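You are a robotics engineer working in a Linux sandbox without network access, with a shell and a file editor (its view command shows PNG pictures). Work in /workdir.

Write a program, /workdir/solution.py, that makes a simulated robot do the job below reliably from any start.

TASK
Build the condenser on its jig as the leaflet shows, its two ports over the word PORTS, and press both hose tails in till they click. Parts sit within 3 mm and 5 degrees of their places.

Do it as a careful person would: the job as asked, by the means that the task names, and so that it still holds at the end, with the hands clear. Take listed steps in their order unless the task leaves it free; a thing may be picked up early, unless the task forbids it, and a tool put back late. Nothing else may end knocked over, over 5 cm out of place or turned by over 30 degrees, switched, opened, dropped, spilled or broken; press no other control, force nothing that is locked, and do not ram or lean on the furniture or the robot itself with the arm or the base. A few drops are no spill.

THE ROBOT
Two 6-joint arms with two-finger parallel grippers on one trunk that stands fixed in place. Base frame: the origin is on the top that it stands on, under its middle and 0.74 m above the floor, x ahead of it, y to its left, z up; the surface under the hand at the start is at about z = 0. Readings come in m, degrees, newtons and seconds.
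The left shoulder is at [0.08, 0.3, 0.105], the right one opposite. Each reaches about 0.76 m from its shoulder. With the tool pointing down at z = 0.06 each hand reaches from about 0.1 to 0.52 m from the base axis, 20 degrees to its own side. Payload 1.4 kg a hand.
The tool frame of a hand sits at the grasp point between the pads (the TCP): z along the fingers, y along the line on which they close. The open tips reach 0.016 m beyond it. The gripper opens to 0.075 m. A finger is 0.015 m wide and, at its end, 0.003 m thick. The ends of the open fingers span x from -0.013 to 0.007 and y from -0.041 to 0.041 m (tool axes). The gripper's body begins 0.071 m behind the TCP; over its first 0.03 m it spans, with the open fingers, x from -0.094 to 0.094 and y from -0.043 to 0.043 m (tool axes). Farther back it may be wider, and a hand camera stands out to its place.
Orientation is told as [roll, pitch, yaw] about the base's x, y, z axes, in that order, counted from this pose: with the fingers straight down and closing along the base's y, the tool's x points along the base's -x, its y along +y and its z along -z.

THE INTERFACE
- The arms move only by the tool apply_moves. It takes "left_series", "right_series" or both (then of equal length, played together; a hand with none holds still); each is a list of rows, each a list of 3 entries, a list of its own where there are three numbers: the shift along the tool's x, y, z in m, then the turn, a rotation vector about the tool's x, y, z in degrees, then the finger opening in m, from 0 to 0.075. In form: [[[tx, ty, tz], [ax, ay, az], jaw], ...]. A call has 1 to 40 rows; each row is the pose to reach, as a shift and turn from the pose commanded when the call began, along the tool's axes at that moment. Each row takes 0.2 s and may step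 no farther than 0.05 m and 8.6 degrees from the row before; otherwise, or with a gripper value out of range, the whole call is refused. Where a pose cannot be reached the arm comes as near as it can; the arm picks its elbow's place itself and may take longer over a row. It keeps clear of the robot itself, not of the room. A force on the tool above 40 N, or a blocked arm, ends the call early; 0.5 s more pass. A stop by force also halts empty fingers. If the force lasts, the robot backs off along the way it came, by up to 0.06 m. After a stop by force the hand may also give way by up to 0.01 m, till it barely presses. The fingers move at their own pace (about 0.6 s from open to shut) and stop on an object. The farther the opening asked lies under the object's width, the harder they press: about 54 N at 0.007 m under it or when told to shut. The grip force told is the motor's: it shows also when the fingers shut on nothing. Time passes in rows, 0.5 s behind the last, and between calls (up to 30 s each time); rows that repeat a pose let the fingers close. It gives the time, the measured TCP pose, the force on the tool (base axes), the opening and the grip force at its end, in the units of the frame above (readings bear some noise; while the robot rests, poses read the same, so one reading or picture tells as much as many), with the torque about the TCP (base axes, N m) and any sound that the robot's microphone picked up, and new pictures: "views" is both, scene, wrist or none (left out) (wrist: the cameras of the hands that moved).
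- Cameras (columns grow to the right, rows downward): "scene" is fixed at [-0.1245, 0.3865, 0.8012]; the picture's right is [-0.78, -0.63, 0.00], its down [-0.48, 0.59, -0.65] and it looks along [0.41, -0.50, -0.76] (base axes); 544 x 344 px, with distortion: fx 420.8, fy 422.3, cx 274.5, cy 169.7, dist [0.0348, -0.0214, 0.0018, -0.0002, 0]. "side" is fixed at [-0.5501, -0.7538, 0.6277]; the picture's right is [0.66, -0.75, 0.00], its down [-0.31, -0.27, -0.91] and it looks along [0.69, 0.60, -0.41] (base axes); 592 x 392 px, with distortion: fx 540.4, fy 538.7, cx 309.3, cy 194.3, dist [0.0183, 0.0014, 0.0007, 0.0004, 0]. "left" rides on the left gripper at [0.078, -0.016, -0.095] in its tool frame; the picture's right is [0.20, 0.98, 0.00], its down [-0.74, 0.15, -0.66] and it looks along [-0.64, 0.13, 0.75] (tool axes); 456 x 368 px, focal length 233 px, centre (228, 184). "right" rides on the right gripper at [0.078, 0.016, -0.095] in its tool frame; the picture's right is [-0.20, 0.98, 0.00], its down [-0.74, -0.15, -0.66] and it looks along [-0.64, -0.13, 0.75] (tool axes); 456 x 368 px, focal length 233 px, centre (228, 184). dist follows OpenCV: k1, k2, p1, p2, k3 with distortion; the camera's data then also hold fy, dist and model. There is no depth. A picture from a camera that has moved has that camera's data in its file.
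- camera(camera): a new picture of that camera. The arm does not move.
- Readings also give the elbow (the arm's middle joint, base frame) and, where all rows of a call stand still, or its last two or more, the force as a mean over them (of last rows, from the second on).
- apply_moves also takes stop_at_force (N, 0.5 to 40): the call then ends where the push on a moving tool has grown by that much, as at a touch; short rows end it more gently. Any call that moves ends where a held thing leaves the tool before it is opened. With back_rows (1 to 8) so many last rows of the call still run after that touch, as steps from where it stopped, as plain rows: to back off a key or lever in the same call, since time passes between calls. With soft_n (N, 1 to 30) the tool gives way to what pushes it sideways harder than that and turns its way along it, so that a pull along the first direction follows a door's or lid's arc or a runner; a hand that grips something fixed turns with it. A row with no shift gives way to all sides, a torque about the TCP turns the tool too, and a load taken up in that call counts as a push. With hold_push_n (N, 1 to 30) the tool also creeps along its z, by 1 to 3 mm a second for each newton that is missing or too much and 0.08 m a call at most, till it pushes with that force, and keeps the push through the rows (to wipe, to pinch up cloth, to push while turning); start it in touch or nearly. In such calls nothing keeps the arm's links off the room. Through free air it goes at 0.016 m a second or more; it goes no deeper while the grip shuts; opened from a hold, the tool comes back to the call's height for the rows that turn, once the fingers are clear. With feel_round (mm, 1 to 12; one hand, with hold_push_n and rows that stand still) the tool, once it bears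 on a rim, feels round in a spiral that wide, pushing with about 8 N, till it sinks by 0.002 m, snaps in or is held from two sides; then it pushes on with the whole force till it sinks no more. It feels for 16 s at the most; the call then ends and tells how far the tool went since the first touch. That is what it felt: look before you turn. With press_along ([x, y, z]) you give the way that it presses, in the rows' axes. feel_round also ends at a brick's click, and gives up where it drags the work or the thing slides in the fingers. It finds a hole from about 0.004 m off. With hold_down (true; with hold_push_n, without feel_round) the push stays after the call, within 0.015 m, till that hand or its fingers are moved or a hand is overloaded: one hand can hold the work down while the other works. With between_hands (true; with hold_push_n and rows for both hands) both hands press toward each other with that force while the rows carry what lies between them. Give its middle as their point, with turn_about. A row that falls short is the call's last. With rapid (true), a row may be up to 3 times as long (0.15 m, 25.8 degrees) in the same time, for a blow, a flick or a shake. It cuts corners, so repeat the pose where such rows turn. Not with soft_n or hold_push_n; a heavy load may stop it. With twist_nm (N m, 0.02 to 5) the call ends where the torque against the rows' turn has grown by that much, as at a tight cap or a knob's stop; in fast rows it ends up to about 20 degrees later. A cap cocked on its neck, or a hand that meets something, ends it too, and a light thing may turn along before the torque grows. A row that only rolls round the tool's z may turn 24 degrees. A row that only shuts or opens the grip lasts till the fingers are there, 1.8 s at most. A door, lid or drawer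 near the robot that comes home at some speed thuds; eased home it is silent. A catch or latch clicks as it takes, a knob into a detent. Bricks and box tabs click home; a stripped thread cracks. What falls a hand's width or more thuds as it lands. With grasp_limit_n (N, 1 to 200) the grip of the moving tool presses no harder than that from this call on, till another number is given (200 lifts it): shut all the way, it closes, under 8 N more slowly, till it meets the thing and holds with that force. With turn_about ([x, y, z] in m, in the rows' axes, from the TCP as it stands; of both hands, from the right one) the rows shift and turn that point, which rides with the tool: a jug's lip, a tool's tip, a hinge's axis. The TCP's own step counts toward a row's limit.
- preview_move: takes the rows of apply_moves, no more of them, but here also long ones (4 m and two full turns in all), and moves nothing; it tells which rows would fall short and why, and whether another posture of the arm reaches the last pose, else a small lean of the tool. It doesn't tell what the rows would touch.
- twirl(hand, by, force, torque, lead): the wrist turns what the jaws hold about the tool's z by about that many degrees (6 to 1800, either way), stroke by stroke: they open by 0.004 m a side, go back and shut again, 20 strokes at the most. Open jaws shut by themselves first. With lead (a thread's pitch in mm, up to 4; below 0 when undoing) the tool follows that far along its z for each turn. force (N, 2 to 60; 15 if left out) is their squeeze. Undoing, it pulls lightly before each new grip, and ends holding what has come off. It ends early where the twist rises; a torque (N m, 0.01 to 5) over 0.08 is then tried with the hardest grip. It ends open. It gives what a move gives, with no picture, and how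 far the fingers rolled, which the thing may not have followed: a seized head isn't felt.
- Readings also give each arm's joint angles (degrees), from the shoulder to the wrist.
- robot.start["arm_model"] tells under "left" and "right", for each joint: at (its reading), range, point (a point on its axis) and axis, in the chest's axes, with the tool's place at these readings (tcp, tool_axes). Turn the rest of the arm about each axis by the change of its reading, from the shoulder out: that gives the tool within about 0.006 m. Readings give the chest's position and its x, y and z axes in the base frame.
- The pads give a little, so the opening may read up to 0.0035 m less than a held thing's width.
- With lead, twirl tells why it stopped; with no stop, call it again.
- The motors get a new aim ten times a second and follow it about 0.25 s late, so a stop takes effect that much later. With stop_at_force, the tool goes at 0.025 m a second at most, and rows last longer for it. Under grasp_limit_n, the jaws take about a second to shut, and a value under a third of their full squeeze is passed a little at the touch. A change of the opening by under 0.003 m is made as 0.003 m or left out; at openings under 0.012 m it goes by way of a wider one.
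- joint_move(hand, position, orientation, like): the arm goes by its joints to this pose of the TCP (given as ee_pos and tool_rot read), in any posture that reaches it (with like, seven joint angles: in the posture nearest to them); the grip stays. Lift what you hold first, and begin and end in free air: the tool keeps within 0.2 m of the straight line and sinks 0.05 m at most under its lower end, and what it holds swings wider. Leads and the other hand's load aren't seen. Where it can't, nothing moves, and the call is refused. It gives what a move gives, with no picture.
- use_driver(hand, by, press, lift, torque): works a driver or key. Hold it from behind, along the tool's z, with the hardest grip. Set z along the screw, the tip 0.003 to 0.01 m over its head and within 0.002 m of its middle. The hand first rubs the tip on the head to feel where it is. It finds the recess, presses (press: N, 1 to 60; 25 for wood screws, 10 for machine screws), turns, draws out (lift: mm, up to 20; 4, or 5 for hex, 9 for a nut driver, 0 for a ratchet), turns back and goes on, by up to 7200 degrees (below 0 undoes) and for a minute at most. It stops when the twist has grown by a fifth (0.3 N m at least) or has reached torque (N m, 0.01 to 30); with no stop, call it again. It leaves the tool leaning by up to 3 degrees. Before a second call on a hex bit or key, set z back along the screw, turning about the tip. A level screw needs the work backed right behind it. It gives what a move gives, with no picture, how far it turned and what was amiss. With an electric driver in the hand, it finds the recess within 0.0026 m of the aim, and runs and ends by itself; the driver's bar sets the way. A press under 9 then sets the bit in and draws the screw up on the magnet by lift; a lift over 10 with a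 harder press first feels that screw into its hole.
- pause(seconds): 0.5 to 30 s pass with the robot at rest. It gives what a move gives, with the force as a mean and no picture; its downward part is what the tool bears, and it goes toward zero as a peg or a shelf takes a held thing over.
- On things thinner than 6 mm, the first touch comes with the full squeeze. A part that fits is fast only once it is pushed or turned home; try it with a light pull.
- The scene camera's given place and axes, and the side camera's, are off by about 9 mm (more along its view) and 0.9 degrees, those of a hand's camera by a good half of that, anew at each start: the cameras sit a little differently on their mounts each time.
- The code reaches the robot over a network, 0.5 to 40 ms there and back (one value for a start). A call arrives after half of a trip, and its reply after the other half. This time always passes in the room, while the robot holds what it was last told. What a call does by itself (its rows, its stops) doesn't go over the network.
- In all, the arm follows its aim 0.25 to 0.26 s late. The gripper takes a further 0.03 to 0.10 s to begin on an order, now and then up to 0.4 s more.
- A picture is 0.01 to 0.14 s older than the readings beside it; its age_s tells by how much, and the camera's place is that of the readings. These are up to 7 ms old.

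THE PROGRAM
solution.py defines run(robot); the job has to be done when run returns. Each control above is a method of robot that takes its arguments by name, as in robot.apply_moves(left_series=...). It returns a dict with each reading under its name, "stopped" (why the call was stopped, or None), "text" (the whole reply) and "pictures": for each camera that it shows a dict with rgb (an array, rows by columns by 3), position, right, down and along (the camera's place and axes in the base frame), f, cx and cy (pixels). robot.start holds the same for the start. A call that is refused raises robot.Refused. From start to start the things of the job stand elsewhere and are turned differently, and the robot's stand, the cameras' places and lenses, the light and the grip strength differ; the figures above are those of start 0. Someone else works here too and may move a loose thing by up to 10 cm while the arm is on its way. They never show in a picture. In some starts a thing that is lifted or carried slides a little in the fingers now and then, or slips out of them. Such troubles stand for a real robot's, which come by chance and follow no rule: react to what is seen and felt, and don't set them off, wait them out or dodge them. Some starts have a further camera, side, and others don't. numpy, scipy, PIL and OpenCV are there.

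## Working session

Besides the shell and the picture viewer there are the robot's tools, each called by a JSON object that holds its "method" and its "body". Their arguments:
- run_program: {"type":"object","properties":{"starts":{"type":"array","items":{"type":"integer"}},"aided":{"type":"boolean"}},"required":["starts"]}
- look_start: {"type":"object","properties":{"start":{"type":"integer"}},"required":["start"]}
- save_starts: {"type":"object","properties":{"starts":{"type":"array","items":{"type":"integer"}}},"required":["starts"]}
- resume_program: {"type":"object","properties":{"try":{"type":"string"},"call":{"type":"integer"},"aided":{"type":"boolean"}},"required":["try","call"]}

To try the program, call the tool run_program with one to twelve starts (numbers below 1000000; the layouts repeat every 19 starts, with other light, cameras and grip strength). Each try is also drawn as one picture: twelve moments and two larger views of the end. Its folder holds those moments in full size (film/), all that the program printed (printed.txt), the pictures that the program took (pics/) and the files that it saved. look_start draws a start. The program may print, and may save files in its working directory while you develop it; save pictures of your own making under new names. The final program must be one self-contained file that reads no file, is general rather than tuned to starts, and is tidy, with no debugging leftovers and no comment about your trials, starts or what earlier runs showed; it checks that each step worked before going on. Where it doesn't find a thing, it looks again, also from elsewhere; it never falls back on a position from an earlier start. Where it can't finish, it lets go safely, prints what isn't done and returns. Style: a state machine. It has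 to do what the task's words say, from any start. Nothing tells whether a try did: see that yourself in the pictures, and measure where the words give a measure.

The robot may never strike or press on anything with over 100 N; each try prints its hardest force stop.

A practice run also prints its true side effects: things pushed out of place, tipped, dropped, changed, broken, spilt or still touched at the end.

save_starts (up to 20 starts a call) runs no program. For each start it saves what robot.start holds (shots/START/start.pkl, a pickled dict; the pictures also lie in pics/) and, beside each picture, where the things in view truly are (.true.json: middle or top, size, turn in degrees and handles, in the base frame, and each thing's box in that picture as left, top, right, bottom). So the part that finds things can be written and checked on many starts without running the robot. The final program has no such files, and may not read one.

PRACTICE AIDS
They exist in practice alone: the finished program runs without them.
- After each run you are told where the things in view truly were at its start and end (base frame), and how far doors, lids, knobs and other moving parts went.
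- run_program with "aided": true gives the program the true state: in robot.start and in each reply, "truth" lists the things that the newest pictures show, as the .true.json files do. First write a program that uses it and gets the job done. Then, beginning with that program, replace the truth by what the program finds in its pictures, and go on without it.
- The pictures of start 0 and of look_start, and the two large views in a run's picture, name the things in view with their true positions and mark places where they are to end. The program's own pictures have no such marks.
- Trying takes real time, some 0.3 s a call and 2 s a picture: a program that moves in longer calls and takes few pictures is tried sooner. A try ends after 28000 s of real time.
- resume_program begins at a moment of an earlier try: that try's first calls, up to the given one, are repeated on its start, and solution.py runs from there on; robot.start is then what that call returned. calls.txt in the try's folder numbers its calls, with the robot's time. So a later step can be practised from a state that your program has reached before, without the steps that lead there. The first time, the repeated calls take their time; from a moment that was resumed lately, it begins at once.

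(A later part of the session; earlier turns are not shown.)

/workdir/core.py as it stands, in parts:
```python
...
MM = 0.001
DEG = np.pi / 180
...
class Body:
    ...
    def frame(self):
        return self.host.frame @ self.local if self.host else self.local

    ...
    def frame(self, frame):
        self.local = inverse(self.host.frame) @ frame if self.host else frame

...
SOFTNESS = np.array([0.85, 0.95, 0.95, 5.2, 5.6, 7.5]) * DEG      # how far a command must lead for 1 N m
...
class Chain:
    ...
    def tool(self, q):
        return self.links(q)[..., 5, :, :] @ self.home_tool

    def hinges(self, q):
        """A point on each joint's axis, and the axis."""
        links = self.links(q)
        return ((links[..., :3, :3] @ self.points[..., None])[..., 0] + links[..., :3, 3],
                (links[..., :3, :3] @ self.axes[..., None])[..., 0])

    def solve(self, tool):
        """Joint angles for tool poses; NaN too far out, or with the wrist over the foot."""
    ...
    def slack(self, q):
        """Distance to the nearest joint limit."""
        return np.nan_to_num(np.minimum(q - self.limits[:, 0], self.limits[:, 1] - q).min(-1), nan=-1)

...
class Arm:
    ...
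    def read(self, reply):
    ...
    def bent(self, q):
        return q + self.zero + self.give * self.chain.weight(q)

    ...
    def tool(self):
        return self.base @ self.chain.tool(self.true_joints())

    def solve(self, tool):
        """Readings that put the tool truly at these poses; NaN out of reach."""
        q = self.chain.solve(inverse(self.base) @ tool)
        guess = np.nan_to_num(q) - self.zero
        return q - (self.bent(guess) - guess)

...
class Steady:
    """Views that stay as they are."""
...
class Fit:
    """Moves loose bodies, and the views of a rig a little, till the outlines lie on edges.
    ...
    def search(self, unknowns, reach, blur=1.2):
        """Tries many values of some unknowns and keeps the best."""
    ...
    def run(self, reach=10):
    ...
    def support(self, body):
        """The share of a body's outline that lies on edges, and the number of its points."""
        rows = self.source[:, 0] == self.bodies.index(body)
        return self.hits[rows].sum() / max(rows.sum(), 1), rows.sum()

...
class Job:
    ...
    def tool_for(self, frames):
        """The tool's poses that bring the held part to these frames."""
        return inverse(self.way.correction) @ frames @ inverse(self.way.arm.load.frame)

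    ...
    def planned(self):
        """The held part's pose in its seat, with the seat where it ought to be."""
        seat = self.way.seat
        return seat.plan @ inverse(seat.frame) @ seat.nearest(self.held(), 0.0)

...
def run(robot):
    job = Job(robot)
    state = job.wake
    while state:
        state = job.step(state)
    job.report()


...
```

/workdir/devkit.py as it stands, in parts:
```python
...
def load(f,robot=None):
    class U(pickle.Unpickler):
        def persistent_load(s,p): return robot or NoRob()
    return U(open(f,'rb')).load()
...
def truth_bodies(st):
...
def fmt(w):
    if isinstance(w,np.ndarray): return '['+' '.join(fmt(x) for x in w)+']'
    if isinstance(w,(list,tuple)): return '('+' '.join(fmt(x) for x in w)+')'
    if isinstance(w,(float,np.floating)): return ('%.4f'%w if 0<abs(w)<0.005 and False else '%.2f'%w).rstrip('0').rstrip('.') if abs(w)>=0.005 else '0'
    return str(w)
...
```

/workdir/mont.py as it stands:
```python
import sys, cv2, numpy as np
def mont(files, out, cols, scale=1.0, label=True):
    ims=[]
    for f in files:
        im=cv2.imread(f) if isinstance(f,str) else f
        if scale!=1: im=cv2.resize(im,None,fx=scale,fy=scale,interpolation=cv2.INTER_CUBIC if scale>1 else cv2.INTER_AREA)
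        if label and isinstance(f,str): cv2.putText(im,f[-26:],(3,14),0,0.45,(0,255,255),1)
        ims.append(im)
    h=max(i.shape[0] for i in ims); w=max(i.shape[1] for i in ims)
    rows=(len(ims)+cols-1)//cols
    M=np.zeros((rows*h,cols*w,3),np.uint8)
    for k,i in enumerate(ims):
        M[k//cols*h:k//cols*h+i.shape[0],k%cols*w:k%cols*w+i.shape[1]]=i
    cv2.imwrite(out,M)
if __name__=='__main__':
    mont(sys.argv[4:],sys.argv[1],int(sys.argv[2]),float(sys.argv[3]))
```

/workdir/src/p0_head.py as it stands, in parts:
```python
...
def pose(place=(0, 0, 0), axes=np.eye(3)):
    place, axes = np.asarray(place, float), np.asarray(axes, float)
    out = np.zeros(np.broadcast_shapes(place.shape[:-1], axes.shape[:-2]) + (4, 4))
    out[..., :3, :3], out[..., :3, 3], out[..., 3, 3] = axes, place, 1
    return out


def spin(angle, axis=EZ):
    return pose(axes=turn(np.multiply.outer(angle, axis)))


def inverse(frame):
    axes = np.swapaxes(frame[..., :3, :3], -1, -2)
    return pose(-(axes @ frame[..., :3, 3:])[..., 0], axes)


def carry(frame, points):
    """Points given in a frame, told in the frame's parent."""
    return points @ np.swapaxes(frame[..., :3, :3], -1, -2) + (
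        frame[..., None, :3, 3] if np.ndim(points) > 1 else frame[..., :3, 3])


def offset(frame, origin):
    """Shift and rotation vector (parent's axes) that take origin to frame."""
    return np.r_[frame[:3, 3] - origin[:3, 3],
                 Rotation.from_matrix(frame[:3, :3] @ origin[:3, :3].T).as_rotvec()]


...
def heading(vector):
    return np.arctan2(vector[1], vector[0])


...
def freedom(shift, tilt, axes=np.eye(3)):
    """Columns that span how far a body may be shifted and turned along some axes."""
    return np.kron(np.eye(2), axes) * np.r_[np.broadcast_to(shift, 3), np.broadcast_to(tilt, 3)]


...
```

View /workdir/v/a.png

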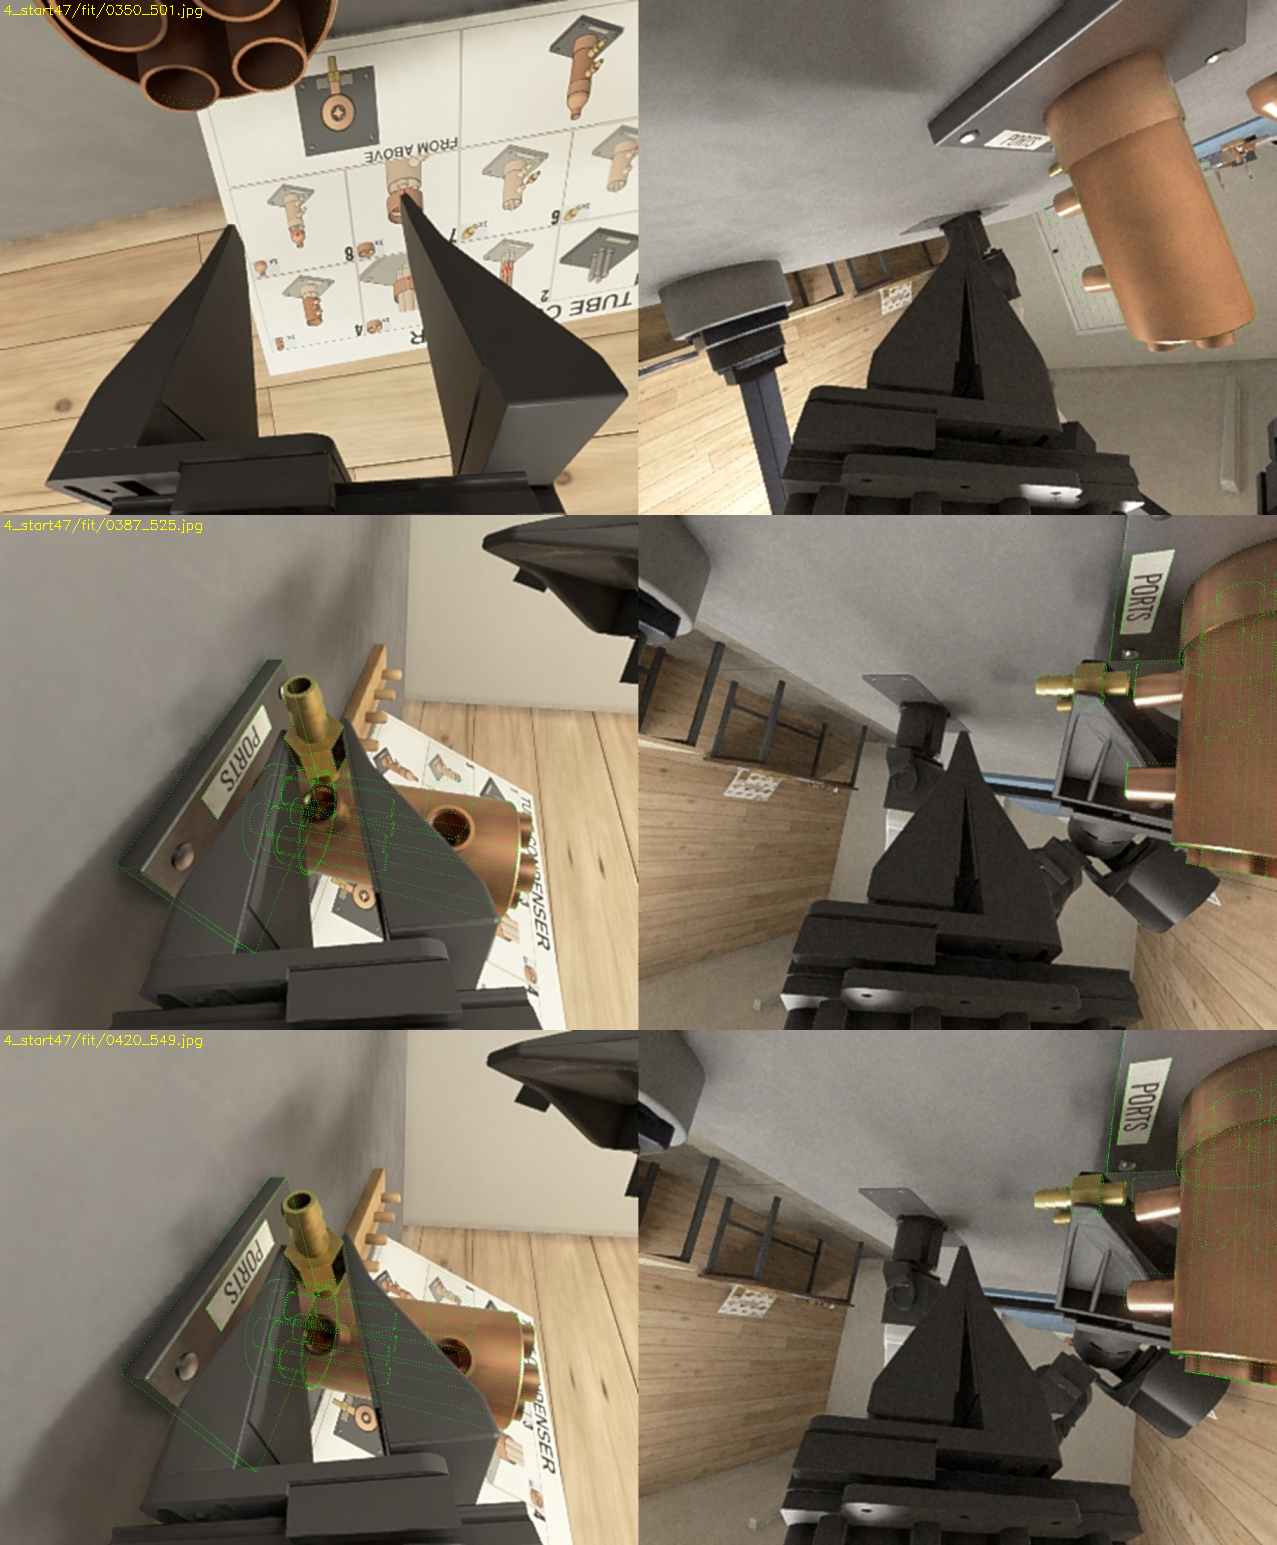

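```bash
cd /workdir && grep -n "" runs/034_start47/log.txt | cut -c1-200 | grep -E "standing jacket|found|fallen" | head -5;  sed -n '255,276p' runs/034_start47/log.txt | cut -c1-200 | grep -v route; cat > t63.py <<'E'
from devkit import *
# turn search of the jacket in a saved 2-view fit
for f in sys.argv[1:]:
    fit,a=load(f)
    B=fit.scene
    jac=[b for b in B if b.kind=='jacket'][0]; jig=[b for b in B if b.kind=='jig'][0]
    plan=jig.frame@pose((0,0,.029)); f0=jac.frame.copy(); out=[]
    for ang in range(-40,41,8):
        jac.frame=f0@spin(ang*DEG)
        F=Fit(Steady(fit.views),{jac:freedom(1*MM,[1*DEG,1*DEG,3*DEG])},[],B).run(10)
        out.append((round(F.support(jac)[0],2),round(offset(inverse(plan)@jac.frame,np.eye(4))[5]/DEG,1),round((inverse(plan)@jac.frame)[2,3]/MM,1)))
    print(f[-12:],fmt(out))
E
python3 t63.py $(for n in 0321 0350 0379 0387 0420; do ls runs/034_start47/fit/${n}_*.pkl | tail -1; done)
```

```text
33:standing jacket (0.42 0.06)
38:found ((board 0.65) (tube 0.53) (tube 0.5) (tube 0.48) (tube 0.47) (jacket 0.5) (cone 0.62) (collar 0.48) (collar 0.45) (tail 0.44) (tail 0.43) (jig 0.43))
437:found ((board 0.66) (cone 0.64) (collar 0.44) (tail 0.46) (tail 0.43))
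574:found ((board 0.7) (cone 0.67) (collar 0.43) (tail 0.47) (tail 0.48))
701:found ((board 0.68) (cone 0.59) (collar 0.44) (tail 0.44) (tail 0.44))
  withdraw [0 0 1] 144 25
> verify 294 985
  in seat ((0.46 0) (0.41 0))
  seated 0.46 [-1.13 0.85 -0.01 0.51 0.86 0]
> choose 298 995
> choose 298 995
the jacket right (80 40) 0.8 True
> reach 298 998
  seen [0.46 229] [0.47 0.09 1.35 -0.29 0.03 -1.98]
  seen [0.43 335] [0.28 0.87 0.6 0.03 0.36 0.34]
  seen [0.35 342] [-1.12 -0.37 0.16 0.2 -0.04 0.61]
> take 311 1020
  width 53.3
> bring 313 1023
  grip 0.28 [-0.5 0.02 -0.18 0.36 -0.66 0.14] 
  place 0.4
  grip 0.26 [-0.91 0.1 0.22 0.23 -1.43 0.26] 
0321_283.pkl ((0.25 -40.2 126.1) (0.25 -34.1 126.1) (0.25 -22 126) (0.28 -17.8 126.1) (0.29 -7.2 126.1) (0.3 -0.5 126.1) (0.33 12.4 126.1) (0.43 17.6 126.1) (0.43 17.6 126.1) (0.31 36.6 126.1) (0.3 37.6 126.1))
0350_501.pkl ((0.22 -39.4 4.6) (0.22 -34.3 4.4) (0.29 -17.5 3.8) (0.3 -13.5 4.1) (0.3 -7.6 3.7) (0.3 -0.3 4.3) (0.3 4.9 4.1) (0.56 18.9 0.8) (0.34 27.3 3) (0.35 33.3 4.4) (0.39 44.9 4.6))
0379_509.pkl ((0.28 -35.7 0) (0.28 -32 0) (0.29 -26 0) (0.28 -13.1 -0.1) (0.31 -6 0) (0.36 6.4 -0.1) (0.4 10.3 0) (0.5 19 -0.1) (0.5 19.4 -0.1) (0.43 24.2 -0.1) (0.4 40.5 0))
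0387_525.pkl ((0.26 -33.6 -0.5) (0.28 -25.7 -0.4) (0.28 -22.4 -0.4) (0.28 -10.1 -0.4) (0.3 0.7 -0.4) (0.32 11.1 -0.4) (0.47 20.3 -0.4) (0.46 20.5 -0.4) (0.45 21.4 -0.4) (0.36 40.7 -0.4) (0.36 42 -0.4))
0420_549.pkl ((0.25 -35.4 -0.3) (0.25 -20.7 -0.4) (0.25 -15.7 -0.5) (0.26 -9.7 -0.4) (0.28 -3.2 -0.4) (0.28 10.9 -0.5) (0.28 13.8 -0.4) (0.44 30.8 -0.4) (0.44 31.7 -0.5) (0.44 31.7 -0.5) (0.36 49.6 -0.4))
```

```bash
cd /workdir && ls runs/034_start47/st | sed -n '28,45p' | tr '\n' ' '; python3 - <<'E'
from devkit import *
T=[b for b in truth_bodies(47) if b.kind=='jacket'][0]
print('true',T.place,heading(T.frame[:3,0])/DEG)
for s in ('0298_reach','0311_take'):
    job,name,n=load(f'runs/034_start47/st/{s}.pkl')
    b=job.way.body; print(s,b.place,heading(b.frame[:3,0])/DEG,b.frame[:3,2],job.way.arm.tool[:3,2])
E
ls runs/034_start47/pics | grep png | tr '\n' ' ' | cut -c1-2500
```

```text
0217_bring.pkl 0223_insert.pkl 0240_release.pkl 0242_verify.pkl 0246_choose.pkl 0246_reach.pkl 0257_take.pkl 0259_bring.pkl 0264_insert.pkl 0292_release.pkl 0294_verify.pkl 0298_choose.pkl 0298_reach.pkl 0311_take.pkl 0313_bring.pkl 0318_insert.pkl 0346_release.pkl 0348_verify.pkl true [ 0.36 -0.28  0.  ] -131.99999999999997
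0298_reach [ 0.37 -0.28  0.  ] -149.27448351227721 [0. 0. 1.] [ 0.01  0.55 -0.84]
0311_take [ 0.37 -0.28  0.  ] -150.30507761235907 [0.01 0.   1.  ] [ 0.55  0.32 -0.77]
000_left.png 000_right.png 000_scene.png 000_side.png 008_right.png 012_right.png 016_right.png 019_right.png 021_right.png 024_right.png 027_right.png 030_right.png 033_right.png 036_right.png 040_right.png 044_right.png 048_left.png 053_left.png 057_left.png 060_left.png 062_left.png 066_left.png 070_left.png 074_left.png 076_left.png 079_left.png 082_left.png 085_left.png 089_right.png 092_right.png 101_right.png 109_right.png 111_right.png 113_right.png 118_right.png 119_left.png 122_right.png 123_left.png 126_right.png 127_left.png 138_right.png 139_left.png 144_right.png 147_right.png 151_right.png 155_right.png 158_right.png 160_right.png 164_right.png 165_left.png 168_right.png 169_left.png 171_right.png 172_left.png 175_right.png 176_left.png 186_right.png 187_left.png 192_right.png 195_right.png 201_right.png 205_right.png 209_right.png 212_right.png 213_left.png 216_right.png 217_left.png 222_right.png 223_left.png 233_right.png 234_left.png 238_right.png 241_right.png 249_right.png 256_right.png 261_right.png 264_right.png 265_left.png 269_right.png 270_left.png 272_right.png 273_left.png 275_right.png 276_left.png 285_right.png 286_left.png 292_right.png 294_right.png 298_right.png 301_right.png 304_right.png 308_right.png 309_left.png 314_right.png 315_left.png 319_right.png 320_left.png 322_right.png 323_left.png 341_right.png 342_left.png 346_right.png 350_right.png 354_right.png 359_right.png 362_right.png 366_right.png 367_left.png 371_right.png 372_left.png 375_right.png 376_left.png 390_right.png 391_left.png 397_right.png 398_left.png 402_right.png 404_right.png 412_right.png 419_right.png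 424_right.png 427_right.png 428_left.png 432_right.png 433_left.png 435_right.png 436_left.png 454_right.png 457_right.png 461_right.png 462_left.png 466_right.png 467_left.png 470_right.png 471_left.png 499_right.png 501_right.png 504_right.png 506_right.png 508_right.png 510_right.png 512_right.png 515_right.png 517_right.png 519_right.png 522_right.png 525_right.png 528_left.png 530_left.png 533_left.png 535_left.png 537_left.png 540_left.png 543_left.png 546_left.png 548_left.png 550_left.png 552_left.png 554_left.png 559_left.png 562_left.png 565_left.png 570_left.png 579_left.png 581_left.png 584_left.png 588_left.png 592_left.png 595_left.png 596_right.png 598_left.png 599_right.png 603_left.png 604_right.png 620_left.png 623_left.png 626_left.png 627_right.png 632_left.png 633_right.png 639_left.png 640_right.png 655_left.png 660_left.png 671
```

```bash
cd /workdir && python3 - <<'E'
import glob,re
out=[]
for f in sorted(glob.glob('runs/03[1-4]_*/log.txt')):
    L=open(f).read().split('\n')
    for i,l in enumerate(L):
        if l.startswith('> press'):
            j=i+1
            while not L[j].startswith('  push') and not L[j].startswith('>') and j<len(L)-1: j+=1
            k=j
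            while L[k].startswith('  push') or L[k].startswith('!!'): k+=1
            s=[x for x in L[i-3:j] if 'stir' in x][-1]
            h=float(re.search(r'-> \[(\S+) (\S+) (\S+)',s).group(3))
            last=[x for x in L[j:k] if x.startswith('  push')]
            if last: out.append((h,last[-1].split()[1],last[-1].split()[-1],f[5:16]))
print([o[0] for o in sorted(out) if o[2]=='True'])
print([o for o in sorted(out) if o[2]!='True' or o[0]>3])
E
grep -n "" runs/034_start44/log.txt | cut -c1-210 | grep -v -E " route |  grip |  held|stir" | grep -B7 -A1 "trouble" | cut -c1-190 | head -90
```

```text
[0.45, 0.67, 0.79, 0.9, 0.91, 1.02, 1.05, 1.12, 1.16, 1.17, 1.18, 1.24, 1.27, 1.35, 1.36, 1.38, 1.4, 1.4, 1.41, 1.42, 1.43, 1.43, 1.45, 1.48, 1.49, 1.55, 1.56, 1.57, 1.57, 1.59, 1.61, 1.66, 1.68, 1.7, 1.71, 1.75, 1.75, 1.79, 1.82, 1.91, 1.93, 1.94, 1.97, 1.99, 1.99, 2.01, 2.03, 2.04, 2.06, 2.06, 2.08, 2.08, 2.09, 2.1, 2.11, 2.13, 2.13, 2.25, 2.27, 2.28, 2.37, 2.37, 2.37, 2.59, 3.16]
[(-0.97, '36', 'False', '033_start21'), (-0.54, '36', 'False', '033_start21'), (-0.27, '36', 'False', '033_start21'), (-0.21, '36', 'False', '034_start47'), (-0.2, '36', 'False', '033_start21'), (0.06, '36', 'False', '033_start21'), (0.25, '36', 'False', '033_start21'), (0.28, '36', 'False', '033_start21'), (0.37, '24', 'False', '034_start47'), (0.71, '18', 'False', '034_start44'), (1.29, '36', 'False', '033_start21'), (1.97, '24', 'False', '034_start47'), (2.01, '18', 'False', '034_start44'), (2.07, '36', 'False', '034_start47'), (2.31, '18', 'False', '033_start22'), (2.32, '18', 'False', '034_start47'), (3.16, '24', 'True', '031_start34'), (3.26, '18', 'False', '033_start22'), (6.51, '36', 'False', '034_start47'), (6.79, '36', 'False', '034_start47')]
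87:a tube right (110 45) 1.9 True
88:> reach 113 414
91:  seen [0.41 76] [-5.79 -6.13 2.55 -0.05 -0.17 0.01]
93:  seen [0.46 119] [-2.82 -6.22 0.37 -0.07 -0.17 0]
94:    settle 0 4.3
95:  seen [0.37 151] [-3.4 -3.06 -1.81 0.22 -0.26 0.04]
96:    settle 3 8.74
97:** trouble: the right hand is held back
98:> recover 130 446
--
150:  place 1.6
153:  place 1.7
156:> insert 206 699
157:  fall 18
161:  miss [4.67 0.05 78.34 -0.02 -0.68 0]
164:  miss [1.62 0.75 68.04 -0.02 0.35 0]
165:    settle 2 7.17
166:** trouble: the left hand is held back
167:> recover 217 733
--
388:> choose 444 1340
389:the lower hose tail right (31 -55) 3.4 True
390:> reach 444 1342
393:  seen [0.55 103] [2.73 0.34 1.03 0 0 0.31]
395:  seen [0.51 113] [-0.04 -1.05 1.31 0.04 -0.02 -0.28]
396:    settle 0 5.45
397:!! drive 455 None time_s: 920.4 left_ee_pos: [0.3779, 0.302, 0.2379] left_tool_rot: [-0.2, -29.9, -0.3] left_force: [-0.1, -0.1, -0.7] left_wrist_torque: [-0.03, -0.02, -0.03] left_grip_
398:** trouble: the right arm was stopped
399:> recover 455 1364
--
436:found ((board 0.63) (cone 0.6) (collar 0.41) (tail 0.48) (tail 0.41))
437:> choose 512 1508
438:the lower hose tail right (13 -55) 3.6 True
439:> reach 512 1509
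441:  seen [0.58 111] [2.26 -0.18 1.56 0.01 -0.02 0.02]
443:  seen [0.53 125] [-0.69 -0.93 1.21 0.03 0.01 0.14]
444:!! drive 519 None time_s: 1079.2 left_ee_pos: [0.3794, 0.2953, 0.2394] left_tool_rot: [-0.7, -30.2, 0.0] left_force: [0.7, -0.7, 0.5] left_wrist_torque: [0.02, 0.01, -0.01] left_grip_wid
445:** trouble: the right arm was stopped
446:> recover 519 1524
--
484:found ((board 0.6) (cone 0.6) (collar 0.4) (tail 0.49) (tail 0.4))
485:> choose 579 1676
486:the lower hose tail right (15 -48) 3.8 True
487:> reach 579 1677
489:  seen [0.54 109] [2.16 -0.79 1.73 0.03 0 0.05]
491:  seen [0.54 124] [-0.91 -0.57 0.7 0.02 0.07 0.33]
492:!! drive 587 None time_s: 1260.8 left_ee_pos: [0.3799, 0.2978, 0.2408] left_tool_rot: [-1.2, -30.3, 0.7] left_force: [1.1, -0.5, 0.3] left_wrist_torque: [-0.03, 0.01, 0.0] left_grip_widt
493:** trouble: the right arm was stopped
494:> recover 587 1706
--
585:> press 705 2051
587:  push 6 [-6 1.4 -0.1] [-1.2 0.08 -1.7 -0.43 0 0] False
588:  push 9 [-10.1 0.6 -0.5] [-1.55 -0.08 -3.04 -0.74 0.1 0] False
589:  push 12 [-12.2 0.2 0.2] [-1.66 -0.33 -4.81 -1.04 0.19 0] False
590:  push 15 [-16.3 0.7 0.1] [-2.4 -0.28 -6.13 -1.25 0.29 0] False
591:!! drive 711 stopped in row 4 (left hand): the arm was blocked; the commanded pose is now the measured one time_s: 1565.9 left_ee_pos: [0.3033, -0.1383, 0.0452] left_tool_rot: [66.8, -5.
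592:  push 18 [-1.1 0.4 0.1] [-0.04 -1.33 0.74 0.9 -1.01 0] False
593:** trouble: the lower hose tail does not click
594:> recover 712 2071
--
617:> press 739 2145
620:  push 6 [-5.8 0.8 -0.8] [-0.36 -0.76 -5.45 -2.4 -0.16 0] False
621:  push 9 [-9.6 1.2 0.4] [-1.55 -0.62 -6.89 -2.91 0.03 0] False
622:  push 12 [-11.5 1.5 -0.3] [-2.1 -0.36 -7.89 -3.17 0.03 0] False
623:  push 15 [-15.9 0.5 -0.6] [-2.32 -0.37 -8.87 -3.41 0.11 0] False
624:!! drive 746 stopped in row 4 (left hand): the arm was blocked; the commanded pose is now the measured one time_s: 1635.6 left_ee_pos: [0.3031, -0.1378, 0.0452] left_tool_rot: [66.7, -4.
625:  push 18 [-1.7 2.1 1] [0.06 0.23 -1.02 -1.18 -1.07 0] False
626:** trouble: the lower hose tail does not click
627:> recover 747 2171
```

```bash
cd /workdir && python3 - <<'E'
import pickle,numpy as np
np.set_printoptions(precision=1,suppress=True,linewidth=200)
for run,ns in (('034_start44',(455,519,587,710,711,746)),('034_start42',(554,)),('034_start47',(557,))):
    L=pickle.load(open(f'runs/{run}/calls.pkl','rb'))
    for n in ns:
        name,kw,o=L[n-1]
        side=[k for k in kw if k.endswith('series')][0][:-7]
        t=o['text']
        print(run,n,side,len(kw[side+'_series']),o['stopped'],o[side+'_ee_pos'],o[side+'_tool_rot'],o[side+'_joint angles'],kw[side+'_series'][-1])
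        print('    ',[l for l in t.split('\n') if not l.startswith(('left_','right_','time_s','chest'))])
E
python3 - <<'E'
import pickle
s=pickle.load(open('/workdir/shots/0/start.pkl','rb')); print(s['arm_model']['left']['range'])
E
```

```text
034_start44 455 right 6 None [0.2118, -0.322, 0.0228] [2.8, -32.9, 39.0] [-28.2, -33.8, 0.0, 152.6, 50.0, 58.7, -64.9] [[0.0003106930028191207, -0.0021313813902698042, 0.041154245643692196], [0.5038929245330277, 0.4380989991331801, -0.10689798650338002], 0.036000000000000004]
     ["right hand out of reach, approached as far as the arm can: row 5 (row 5: the arm would meet the robot's body; short by 0.005 m and 0.0 degrees)", "right joints allow a turn about the tool's z of: [0.0, -50.0]"]
034_start44 519 right 5 None [0.2269, -0.3108, 0.0176] [2.4, -32.6, 39.4] [-20.7, -32.2, 0.0, 153.4, 43.3, 60.8, -56.8] [[0.00374959843056742, 0.0032076598740491957, 0.04414322631824837], [-0.26223034391484185, 0.43834490267781234, 0.3482691538446407], 0.046]
     ["right hand out of reach, approached as far as the arm can: row 5 (row 5: the arm would meet the robot's body; short by 0.006 m and 0.0 degrees)", "right joints allow a turn about the tool's z of: [0.0, -60.0]"]
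034_start44 587 right 5 None [0.2145, -0.3241, 0.0385] [2.6, -39.8, 39.1] [-36.3, -34.4, 0.0, 150.8, 55.0, 51.0, -73.3] [[0.005994446856396366, 0.004463628198013603, 0.042666519590993955], [-0.3821489674662058, 0.6944671837727987, 0.639868296489757], 0.046]
     ["right hand out of reach, approached as far as the arm can: row 1 (row 1: the arm would meet the robot's body; short by 0.004 m and 0.0 degrees)", "right joints allow a turn about the tool's z of: [0.0, -40.0]"]
034_start44 710 left 4 None [0.3099, -0.1396, 0.0473] [67.0, -3.9, -176.8] [55.0, 24.4, 0.0, 130.7, -38.2, 59.5, -100.2] [[0.019678678290869445, 0.004456286304599405, -0.005448719687202869], [-0.656207911748889, 4.165955387632678, 0.10362282663283065], 0.0]
     ["left joints allow a turn about the tool's z of: [10.0, -220.0]"]
034_start44 711 left 4 stopped in row 4 (left hand): the arm was blocked; the commanded pose is now the measured one [0.3033, -0.1383, 0.0452] [66.8, -5.3, -178.9] [54.7, 24.1, 0.0, 131.0, -37.2, 56.9, -100.4] [[0.019836028875274025, 0.004327860646774595, -0.005079597036709377], [-0.6406213715712096, 4.175059064300648, 0.05665337105019186], 0.0]
     ["left joints allow a turn about the tool's z of: [10.0, -220.0]", 'stops so far: 1', 'stopped in row 4 (left hand): the arm was blocked; the commanded pose is now the measured one']
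034_start44 746 left 4 stopped in row 4 (left hand): the arm was blocked; the commanded pose is now the measured one [0.3031, -0.1378, 0.0452] [66.7, -4.5, -177.7] [55.3, 23.9, 0.0, 131.6, -38.0, 58.8, -100.2] [[0.019722062942450325, 0.0041910514582094716, -0.00470283944107347], [-0.6362078406813603, 4.1465517083089765, -0.029361625707542544], 0.0]
     ["left joints allow a turn about the tool's z of: [10.0, -220.0]", 'stops so far: 2', 'stopped in row 4 (left hand): the arm was blocked; the commanded pose is now the measured one']
034_start42 554 left 7 None [0.2232, -0.2339, 0.0498] [0.5, -26.9, -86.9] [72.2, 56.7, 0.0, 39.3, 57.8, 83.9, -13.2] [[-0.015819932717652918, 0.006131015726826894, -0.04027461308304664], [0.008796781475524172, 0.8225530484847802, -0.3551663483129686], 0.0]
     ['left hand out of reach, approached as far as the arm can: row 6 (row 6: the arm would meet the other arm; short by 0.008 m and 0.0 degrees)', "left joints allow a turn about the tool's z of: [100.0, 0.0]"]
034_start47 557 left 4 stopped in row 4 (left hand): the arm was blocked; the commanded pose is now the measured one [0.3147, -0.0803, 0.0466] [53.7, 11.9, -160.5] [61.4, 13.5, 0.0, 137.4, -25.5, 89.5, -105.0] [[0.015924325905279313, 0.0014796805299558125, 0.0001687978088046327], [-0.05331614116123541, 3.52872164322717, -0.8787679699771916], 0.0]
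     ["left joints allow a turn about the tool's z of: [10.0, -230.0]", 'stops so far: 2, the hardest at 42 N', 'stopped in row 4 (left hand): the arm was blocked; the commanded pose is now the measured one']
[[-148.0, 173.0], [-88.0, 118.0], [0.0, 0.0], [2.0, 175.0], [-88.0, 88.0], [2.0, 178.0], [-118.0, 118.0]]
```

```bash
cd /workdir && cat > t64.py <<'E'
from devkit import *
import re
rows=[]
for f in sorted(glob.glob('runs/03[1-4]_*/st/*_press.pkl')):
    job,name,n=load(f); arm,seat=job.way.arm,job.way.seat
    L=open(os.path.dirname(f)+'/../log.txt').read().split('\n')
    i=[k for k,l in enumerate(L) if l.startswith(f'> press {n} ')][0]; j=i+1
    while not L[j].startswith('>') and j<len(L)-1: j+=1
    P=[l for l in L[i:j] if l.startswith('  push')]
    if not P: continue
    F=float(P[-1].split()[1]); blocked=any('blocked' in l for l in L[i:j])
    tool=job.tool_for(job.planned()); goal=arm.solve(tool)
    points,axes=arm.chain.hinges(arm.bent(goal))
    tq=np.cross(axes@arm.base[:3,:3].T,seat.plan[:3,3]-carry(arm.base,points))@(-F*seat.plan[:3,2])
    lead=SOFTNESS*tq; o=offset(arm.chain.tool(goal+lead),arm.chain.tool(goal))
    rows.append((np.linalg.norm(o[:3])/MM,np.linalg.norm(o[3:])/DEG,F,blocked,P[-1].split()[-1],lead/DEG,tq,f[5:16],arm.side,arm.chain.slack(goal+lead)/DEG))
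for r in sorted(rows,key=lambda r:r[0])[-42:]: print(fmt(list(r)))
print(fmt([round(r[0]) for r in sorted(rows,key=lambda r:r[0])[:-42]]))
E
python3 t64.py
```

```text
(132.31 31.91 24 False True [-5.21 0.07 -3.71 -15.35 20.99 -0.6] [-6.13 0.07 -3.9 -2.95 3.75 -0.08] 033_start48 right 29.22)
(133.14 30.26 21 True True [-3.66 -0.88 -5.42 -17.12 15.49 -0.86] [-4.3 -0.92 -5.71 -3.29 2.77 -0.11] 031_start27 right 23.37)
(133.25 32.08 24 False True [-5.21 0.06 -3.73 -15.6 21 -0.63] [-6.13 0.06 -3.93 -3 3.75 -0.08] 031_start29 right 30.13)
(136.83 32.65 24 False True [-7.27 0.05 -4.2 -5.76 23.88 -0.75] [-8.55 0.05 -4.42 -1.11 4.26 -0.1] 031_start31 left 10.9)
(136.98 36.03 36 False False [-6.13 -0.59 -4.13 -15.99 29.36 0.73] [-7.21 -0.62 -4.35 -3.08 5.24 0.1] 033_start21 right 4.24)
(138.37 29.05 21 False True [-8.1 0.07 -2.73 -3.03 20.49 -0.69] [-9.53 0.08 -2.87 -0.58 3.66 -0.09] 034_start41 left 19.59)
(139.64 33.39 24 False True [-5.15 -1.1 -6.63 -12.3 21.55 -0.98] [-6.05 -1.16 -6.98 -2.37 3.85 -0.13] 031_start36 right 19.27)
(140.5 32.7 24 False True [-7.28 -0.56 -3.89 -8.43 23.18 -0.75] [-8.56 -0.59 -4.1 -1.62 4.14 -0.1] 033_start50 left 24.48)
(141.12 32.71 24 False True [-6.17 0.08 -4.49 -12.84 21.94 -0.53] [-7.26 0.08 -4.73 -2.47 3.92 -0.07] 031_start35 right 32.38)
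(141.18 32.87 24 False True [-6.17 0.06 -4.53 -12.56 22.22 -0.65] [-7.26 0.07 -4.76 -2.42 3.97 -0.09] 034_start54 right 31.1)
(141.4 30.06 21 False True [-7.2 -0.55 -3.79 -8.86 20.3 -0.45] [-8.47 -0.58 -3.98 -1.7 3.62 -0.06] 033_start26 left 41.93)
(143.1 32.39 24 False True [-8.17 0.12 -3.53 -4.03 23.37 -0.62] [-9.61 0.13 -3.72 -0.77 4.17 -0.08] 034_start46 left 20.25)
(143.17 32.3 24 False True [-8.19 0.13 -3.48 -4.35 23.2 -0.73] [-9.64 0.13 -3.66 -0.84 4.14 -0.1] 031_start27 left 19.13)
(143.32 33.31 24 False True [-4.05 -1.12 -6.83 -17.08 17.99 -0.65] [-4.76 -1.18 -7.19 -3.28 3.21 -0.09] 034_start45 right 22.96)
(143.37 32.75 24 False True [-8.21 0.2 -3.43 -3.1 23.93 -0.49] [-9.66 0.21 -3.62 -0.6 4.27 -0.06] 034_start52 left 20.65)
(143.47 37.4 36 False False [-6.13 -0.62 -4.33 -17.15 30.29 0.64] [-7.21 -0.66 -4.56 -3.3 5.41 0.08] 033_start21 right 3.89)
(144.3 32.64 24 False True [-8.2 0.15 -3.58 -3.16 23.79 -0.48] [-9.65 0.16 -3.76 -0.61 4.25 -0.06] 034_start42 left 21.42)
(144.48 33.17 24 False True [-4.12 -1.09 -6.72 -16.53 18.47 -0.65] [-4.85 -1.14 -7.07 -3.18 3.3 -0.09] 034_start42 right 20.58)
(144.59 33.23 24 False True [-4.09 -1.11 -6.86 -16.83 18.11 -0.74] [-4.81 -1.17 -7.22 -3.24 3.23 -0.1] 031_start20 right 23.42)
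(144.65 33.51 24 False True [-4.14 -1.12 -6.74 -16.47 18.78 -0.88] [-4.88 -1.18 -7.09 -3.17 3.35 -0.12] 034_start52 right 19.62)
(145.17 33.22 24 False True [-4.13 -1.07 -6.65 -16.74 18.44 -0.62] [-4.86 -1.13 -7 -3.22 3.29 -0.08] 033_start23 right 20.43)
(145.41 32.58 24 False True [-8.21 0.07 -3.67 -4.08 23.5 -0.79] [-9.66 0.08 -3.86 -0.78 4.2 -0.11] 034_start45 left 21.08)
(145.77 33.6 24 False True [-4.09 -1.13 -6.85 -17.29 18.02 -0.95] [-4.81 -1.19 -7.21 -3.33 3.22 -0.13] 034_start39 right 23.63)
(146.47 32.62 24 False True [-8.25 0.05 -3.71 -4.31 23.45 -0.94] [-9.71 0.05 -3.9 -0.83 4.19 -0.12] 034_start43 left 19.58)
(146.8 33.62 24 False True [-3.13 -1.13 -6.83 -21.75 12.65 -0.58] [-3.68 -1.19 -7.19 -4.18 2.26 -0.08] 031_start34 right 29)
(147.01 31.77 24 True False [-8.24 -0.7 -3.97 -6.5 21.96 -0.75] [-9.7 -0.74 -4.18 -1.25 3.92 -0.1] 034_start47 left 14.04)
(148.86 39.25 36 False False [-6.13 -0.74 -5.11 -20.81 24.44 -0.05] [-7.21 -0.78 -5.38 -4 4.36 -0.01] 033_start21 right 26.82)
(149.98 33.34 24 False True [-8.18 0.16 -3.63 -7.07 23.67 -0.59] [-9.62 0.16 -3.82 -1.36 4.23 -0.08] 034_start39 left 38.3)
(150.21 33.72 24 False True [-6.17 -0.81 -5.49 -12.62 22 -0.71] [-7.25 -0.85 -5.78 -2.43 3.93 -0.1] 031_start35 right 25.83)
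(151.13 33.7 24 False True [-6.15 -0.79 -5.46 -13.03 21.82 -0.62] [-7.24 -0.83 -5.75 -2.51 3.9 -0.08] 033_start49 right 27.43)
(151.28 32.28 27 False True [-10.42 0.09 -2.27 -2.33 21.75 -0.74] [-12.26 0.09 -2.39 -0.45 3.88 -0.1] 033_start22 left 22.11)
(152.17 33.64 24 False True [-6.15 -0.84 -5.62 -13.07 21.61 -0.67] [-7.23 -0.89 -5.92 -2.51 3.86 -0.09] 031_start37 right 28.3)
(155.07 33.09 24 False True [-9.18 0.15 -2.97 -3.38 23.39 -0.52] [-10.8 0.16 -3.13 -0.65 4.18 -0.07] 031_start34 left 21.88)
(156.37 33.46 24 False True [-9.18 0.14 -3.02 -3.76 23.69 -0.62] [-10.81 0.14 -3.18 -0.72 4.23 -0.08] 033_start53 left 20.63)
(157.47 36.68 27 True True [-4.66 0 -5.59 -22.11 19.71 -0.64] [-5.49 0 -5.88 -4.25 3.52 -0.08] 031_start33 right 33.19)
(160.34 33.38 24 True False [-8.24 -0.84 -4.79 -9.71 22.18 -0.76] [-9.7 -0.89 -5.04 -1.87 3.96 -0.1] 034_start47 left 4.04)
(163.17 41.94 36 False False [-6.13 -0.8 -5.52 -23.24 25.46 -0.07] [-7.21 -0.84 -5.81 -4.47 4.55 -0.01] 033_start21 right 30.91)
(178.03 38.95 36 True False [-12.36 -0.66 -3.78 -10.61 26.02 -0.43] [-14.54 -0.7 -3.97 -2.04 4.65 -0.06] 034_start47 left 11.45)
(180.72 42.43 36 False False [-12.3 -0.43 -3.77 -5.67 29.35 -1.1] [-14.47 -0.45 -3.97 -1.09 5.24 -0.15] 033_start21 left 19.11)
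(193.84 46.9 36 False False [-6.15 -1.71 -10.66 -22.73 25.03 -1.06] [-7.24 -1.8 -11.22 -4.37 4.47 -0.14] 034_start47 right 33.31)
(194.17 46.86 36 False False [-6.15 -1.71 -10.67 -21.8 26.04 -0.95] [-7.24 -1.8 -11.23 -4.19 4.65 -0.13] 034_start47 right 31.76)
(194.64 43.2 36 True False [-12.36 -0.82 -4.69 -9.94 29.2 -0.85] [-14.54 -0.86 -4.94 -1.91 5.22 -0.11] 034_start47 left 13.36)
(80 82 85 89 96 97 98 107 109 109 110 111 112 113 113 114 115 118 118 118 119 121 122 123 123 123 123 123 124 124 124 124 125 125 125 128 129 130 132 132 132 132)
```

```bash
cd /workdir && sed -i 's/^for r in sorted(rows.*/for r in sorted(rows,key=lambda r:r[0]):\n    if r[3]: print(fmt(list(r)))/; $d' t64.py && sed -i 's/arm.side,arm.chain.slack(goal+lead)\/DEG))/arm.side,goal\/DEG))/' t64.py && python3 t64.py; grep -h -o "stopped in row [0-9] ([a-z ]*): the arm was blocked[^;]*" runs/03*/log.txt | sort | uniq -c; python3 - <<'E'
import pickle
L=pickle.load(open('/workdir/runs/034_start44/calls.pkl','rb'))
for n in range(706,712):
    name,kw,o=L[n-1]; print(n,o['time_s'],o['left_ee_pos'],o['left_force'],o['left_wrist_torque'],o['left_joint angles'],o['left_elbow'])
E
```

```text
(117.95 24.83 18 True False [-6.18 -0.6 -3.41 -6.03 16.96 -0.57] [-7.27 -0.63 -3.59 -1.16 3.03 -0.08] 034_start47 left [48.83 18.97 139 -35.99 50.14 -107.41])
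(118.74 25.03 18 True False [-6.95 0.03 -2.33 -2.85 17.66 -0.61] [-8.17 0.03 -2.45 -0.55 3.15 -0.08] 033_start22 left [57.07 18.39 135.09 -48.12 61.6 -98.17])
(120.53 25.38 18 True False [-6.95 0.03 -2.44 -2.98 17.95 -0.73] [-8.17 0.03 -2.57 -0.57 3.2 -0.1] 033_start22 left [55.1 19.21 134.12 -47.96 55.82 -98.06])
(123.24 25.07 18 True False [-6.97 -0.45 -2.76 -4.79 17.21 -0.39] [-8.2 -0.48 -2.9 -0.92 3.07 -0.05] 034_start44 left [56.59 23.88 131.92 -38.5 61.79 -100.24])
(124.27 25.25 18 True False [-6.97 -0.47 -2.82 -4.91 17.32 -0.52] [-8.2 -0.49 -2.97 -0.94 3.09 -0.07] 034_start44 left [55.71 24.16 131.39 -38.11 59.14 -100.46])
(133.14 30.26 21 True True [-3.66 -0.88 -5.42 -17.12 15.49 -0.86] [-4.3 -0.92 -5.71 -3.29 2.77 -0.11] 031_start27 right [19.53 -23.59 157.06 -5.43 57.42 43.19])
(147.01 31.77 24 True False [-8.24 -0.7 -3.97 -6.5 21.96 -0.75] [-9.7 -0.74 -4.18 -1.25 3.92 -0.1] 034_start47 left [55.14 17.77 143.8 -44.29 68.49 -103.21])
(157.47 36.68 27 True True [-4.66 0 -5.59 -22.11 19.71 -0.64] [-5.49 0 -5.88 -4.25 3.52 -0.08] 031_start33 right [19.72 -28.39 147.39 10.91 59.86 43.11])
(160.34 33.38 24 True False [-8.24 -0.84 -4.79 -9.71 22.18 -0.76] [-9.7 -0.89 -5.04 -1.87 3.96 -0.1] 034_start47 left [46.06 19 133.67 -23.67 41.9 -113.2])
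(178.03 38.95 36 True False [-12.36 -0.66 -3.78 -10.61 26.02 -0.43] [-14.54 -0.7 -3.97 -2.04 4.65 -0.06] 034_start47 left [69.06 14.84 125.15 -0.45 107.65 -106.12])
(194.64 43.2 36 True False [-12.36 -0.82 -4.69 -9.94 29.2 -0.85] [-14.54 -0.86 -4.94 -1.91 5.22 -0.11] 034_start47 left [63.74 13.56 138.97 -27.73 91.58 -103.79])
      1 stopped in row 3 (left hand): the arm was blocked
      7 stopped in row 4 (left hand): the arm was blocked
      1 stopped in row 4 (left hand): the arm was blocked (hand on something outside)
      2 stopped in row 4 (right hand): the arm was blocked
706 1558.4 [0.302, -0.14, 0.0454] [-2.1, 1.3, -0.5] [-0.02, -0.03, 0.02] [55.4, 24.1, 0.0, 131.1, -37.7, 58.3, -100.3] [0.1329, 0.1949, 0.3461]
707 1560.1 [0.3056, -0.1398, 0.0462] [-6.0, 1.4, -0.1] [-0.02, 0.02, -0.04] [55.3, 24.2, 0.0, 131.0, -37.8, 59.0, -100.3] [0.1329, 0.1949, 0.3461]
708 1561.4 [0.3069, -0.1397, 0.0465] [-10.1, 0.6, -0.5] [0.0, 0.11, -0.03] [55.2, 24.2, 0.0, 130.9, -38.0, 59.2, -100.2] [0.1329, 0.1949, 0.3461]
709 1562.7 [0.3086, -0.1395, 0.0466] [-12.2, 0.2, 0.2] [-0.01, 0.09, -0.01] [55.1, 24.3, 0.0, 130.8, -38.1, 59.4, -100.2] [0.1339, 0.1941, 0.3459]
710 1564.0 [0.3099, -0.1396, 0.0473] [-16.3, 0.7, 0.1] [0.0, 0.08, -0.03] [55.0, 24.4, 0.0, 130.7, -38.2, 59.5, -100.2] [0.1339, 0.1941, 0.3459]
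711 1565.9 [0.3033, -0.1383, 0.0452] [-1.1, 0.4, 0.1] [0.01, -0.01, -0.07] [54.7, 24.1, 0.0, 131.0, -37.2, 56.9, -100.4] [0.1342, 0.196, 0.346]
```

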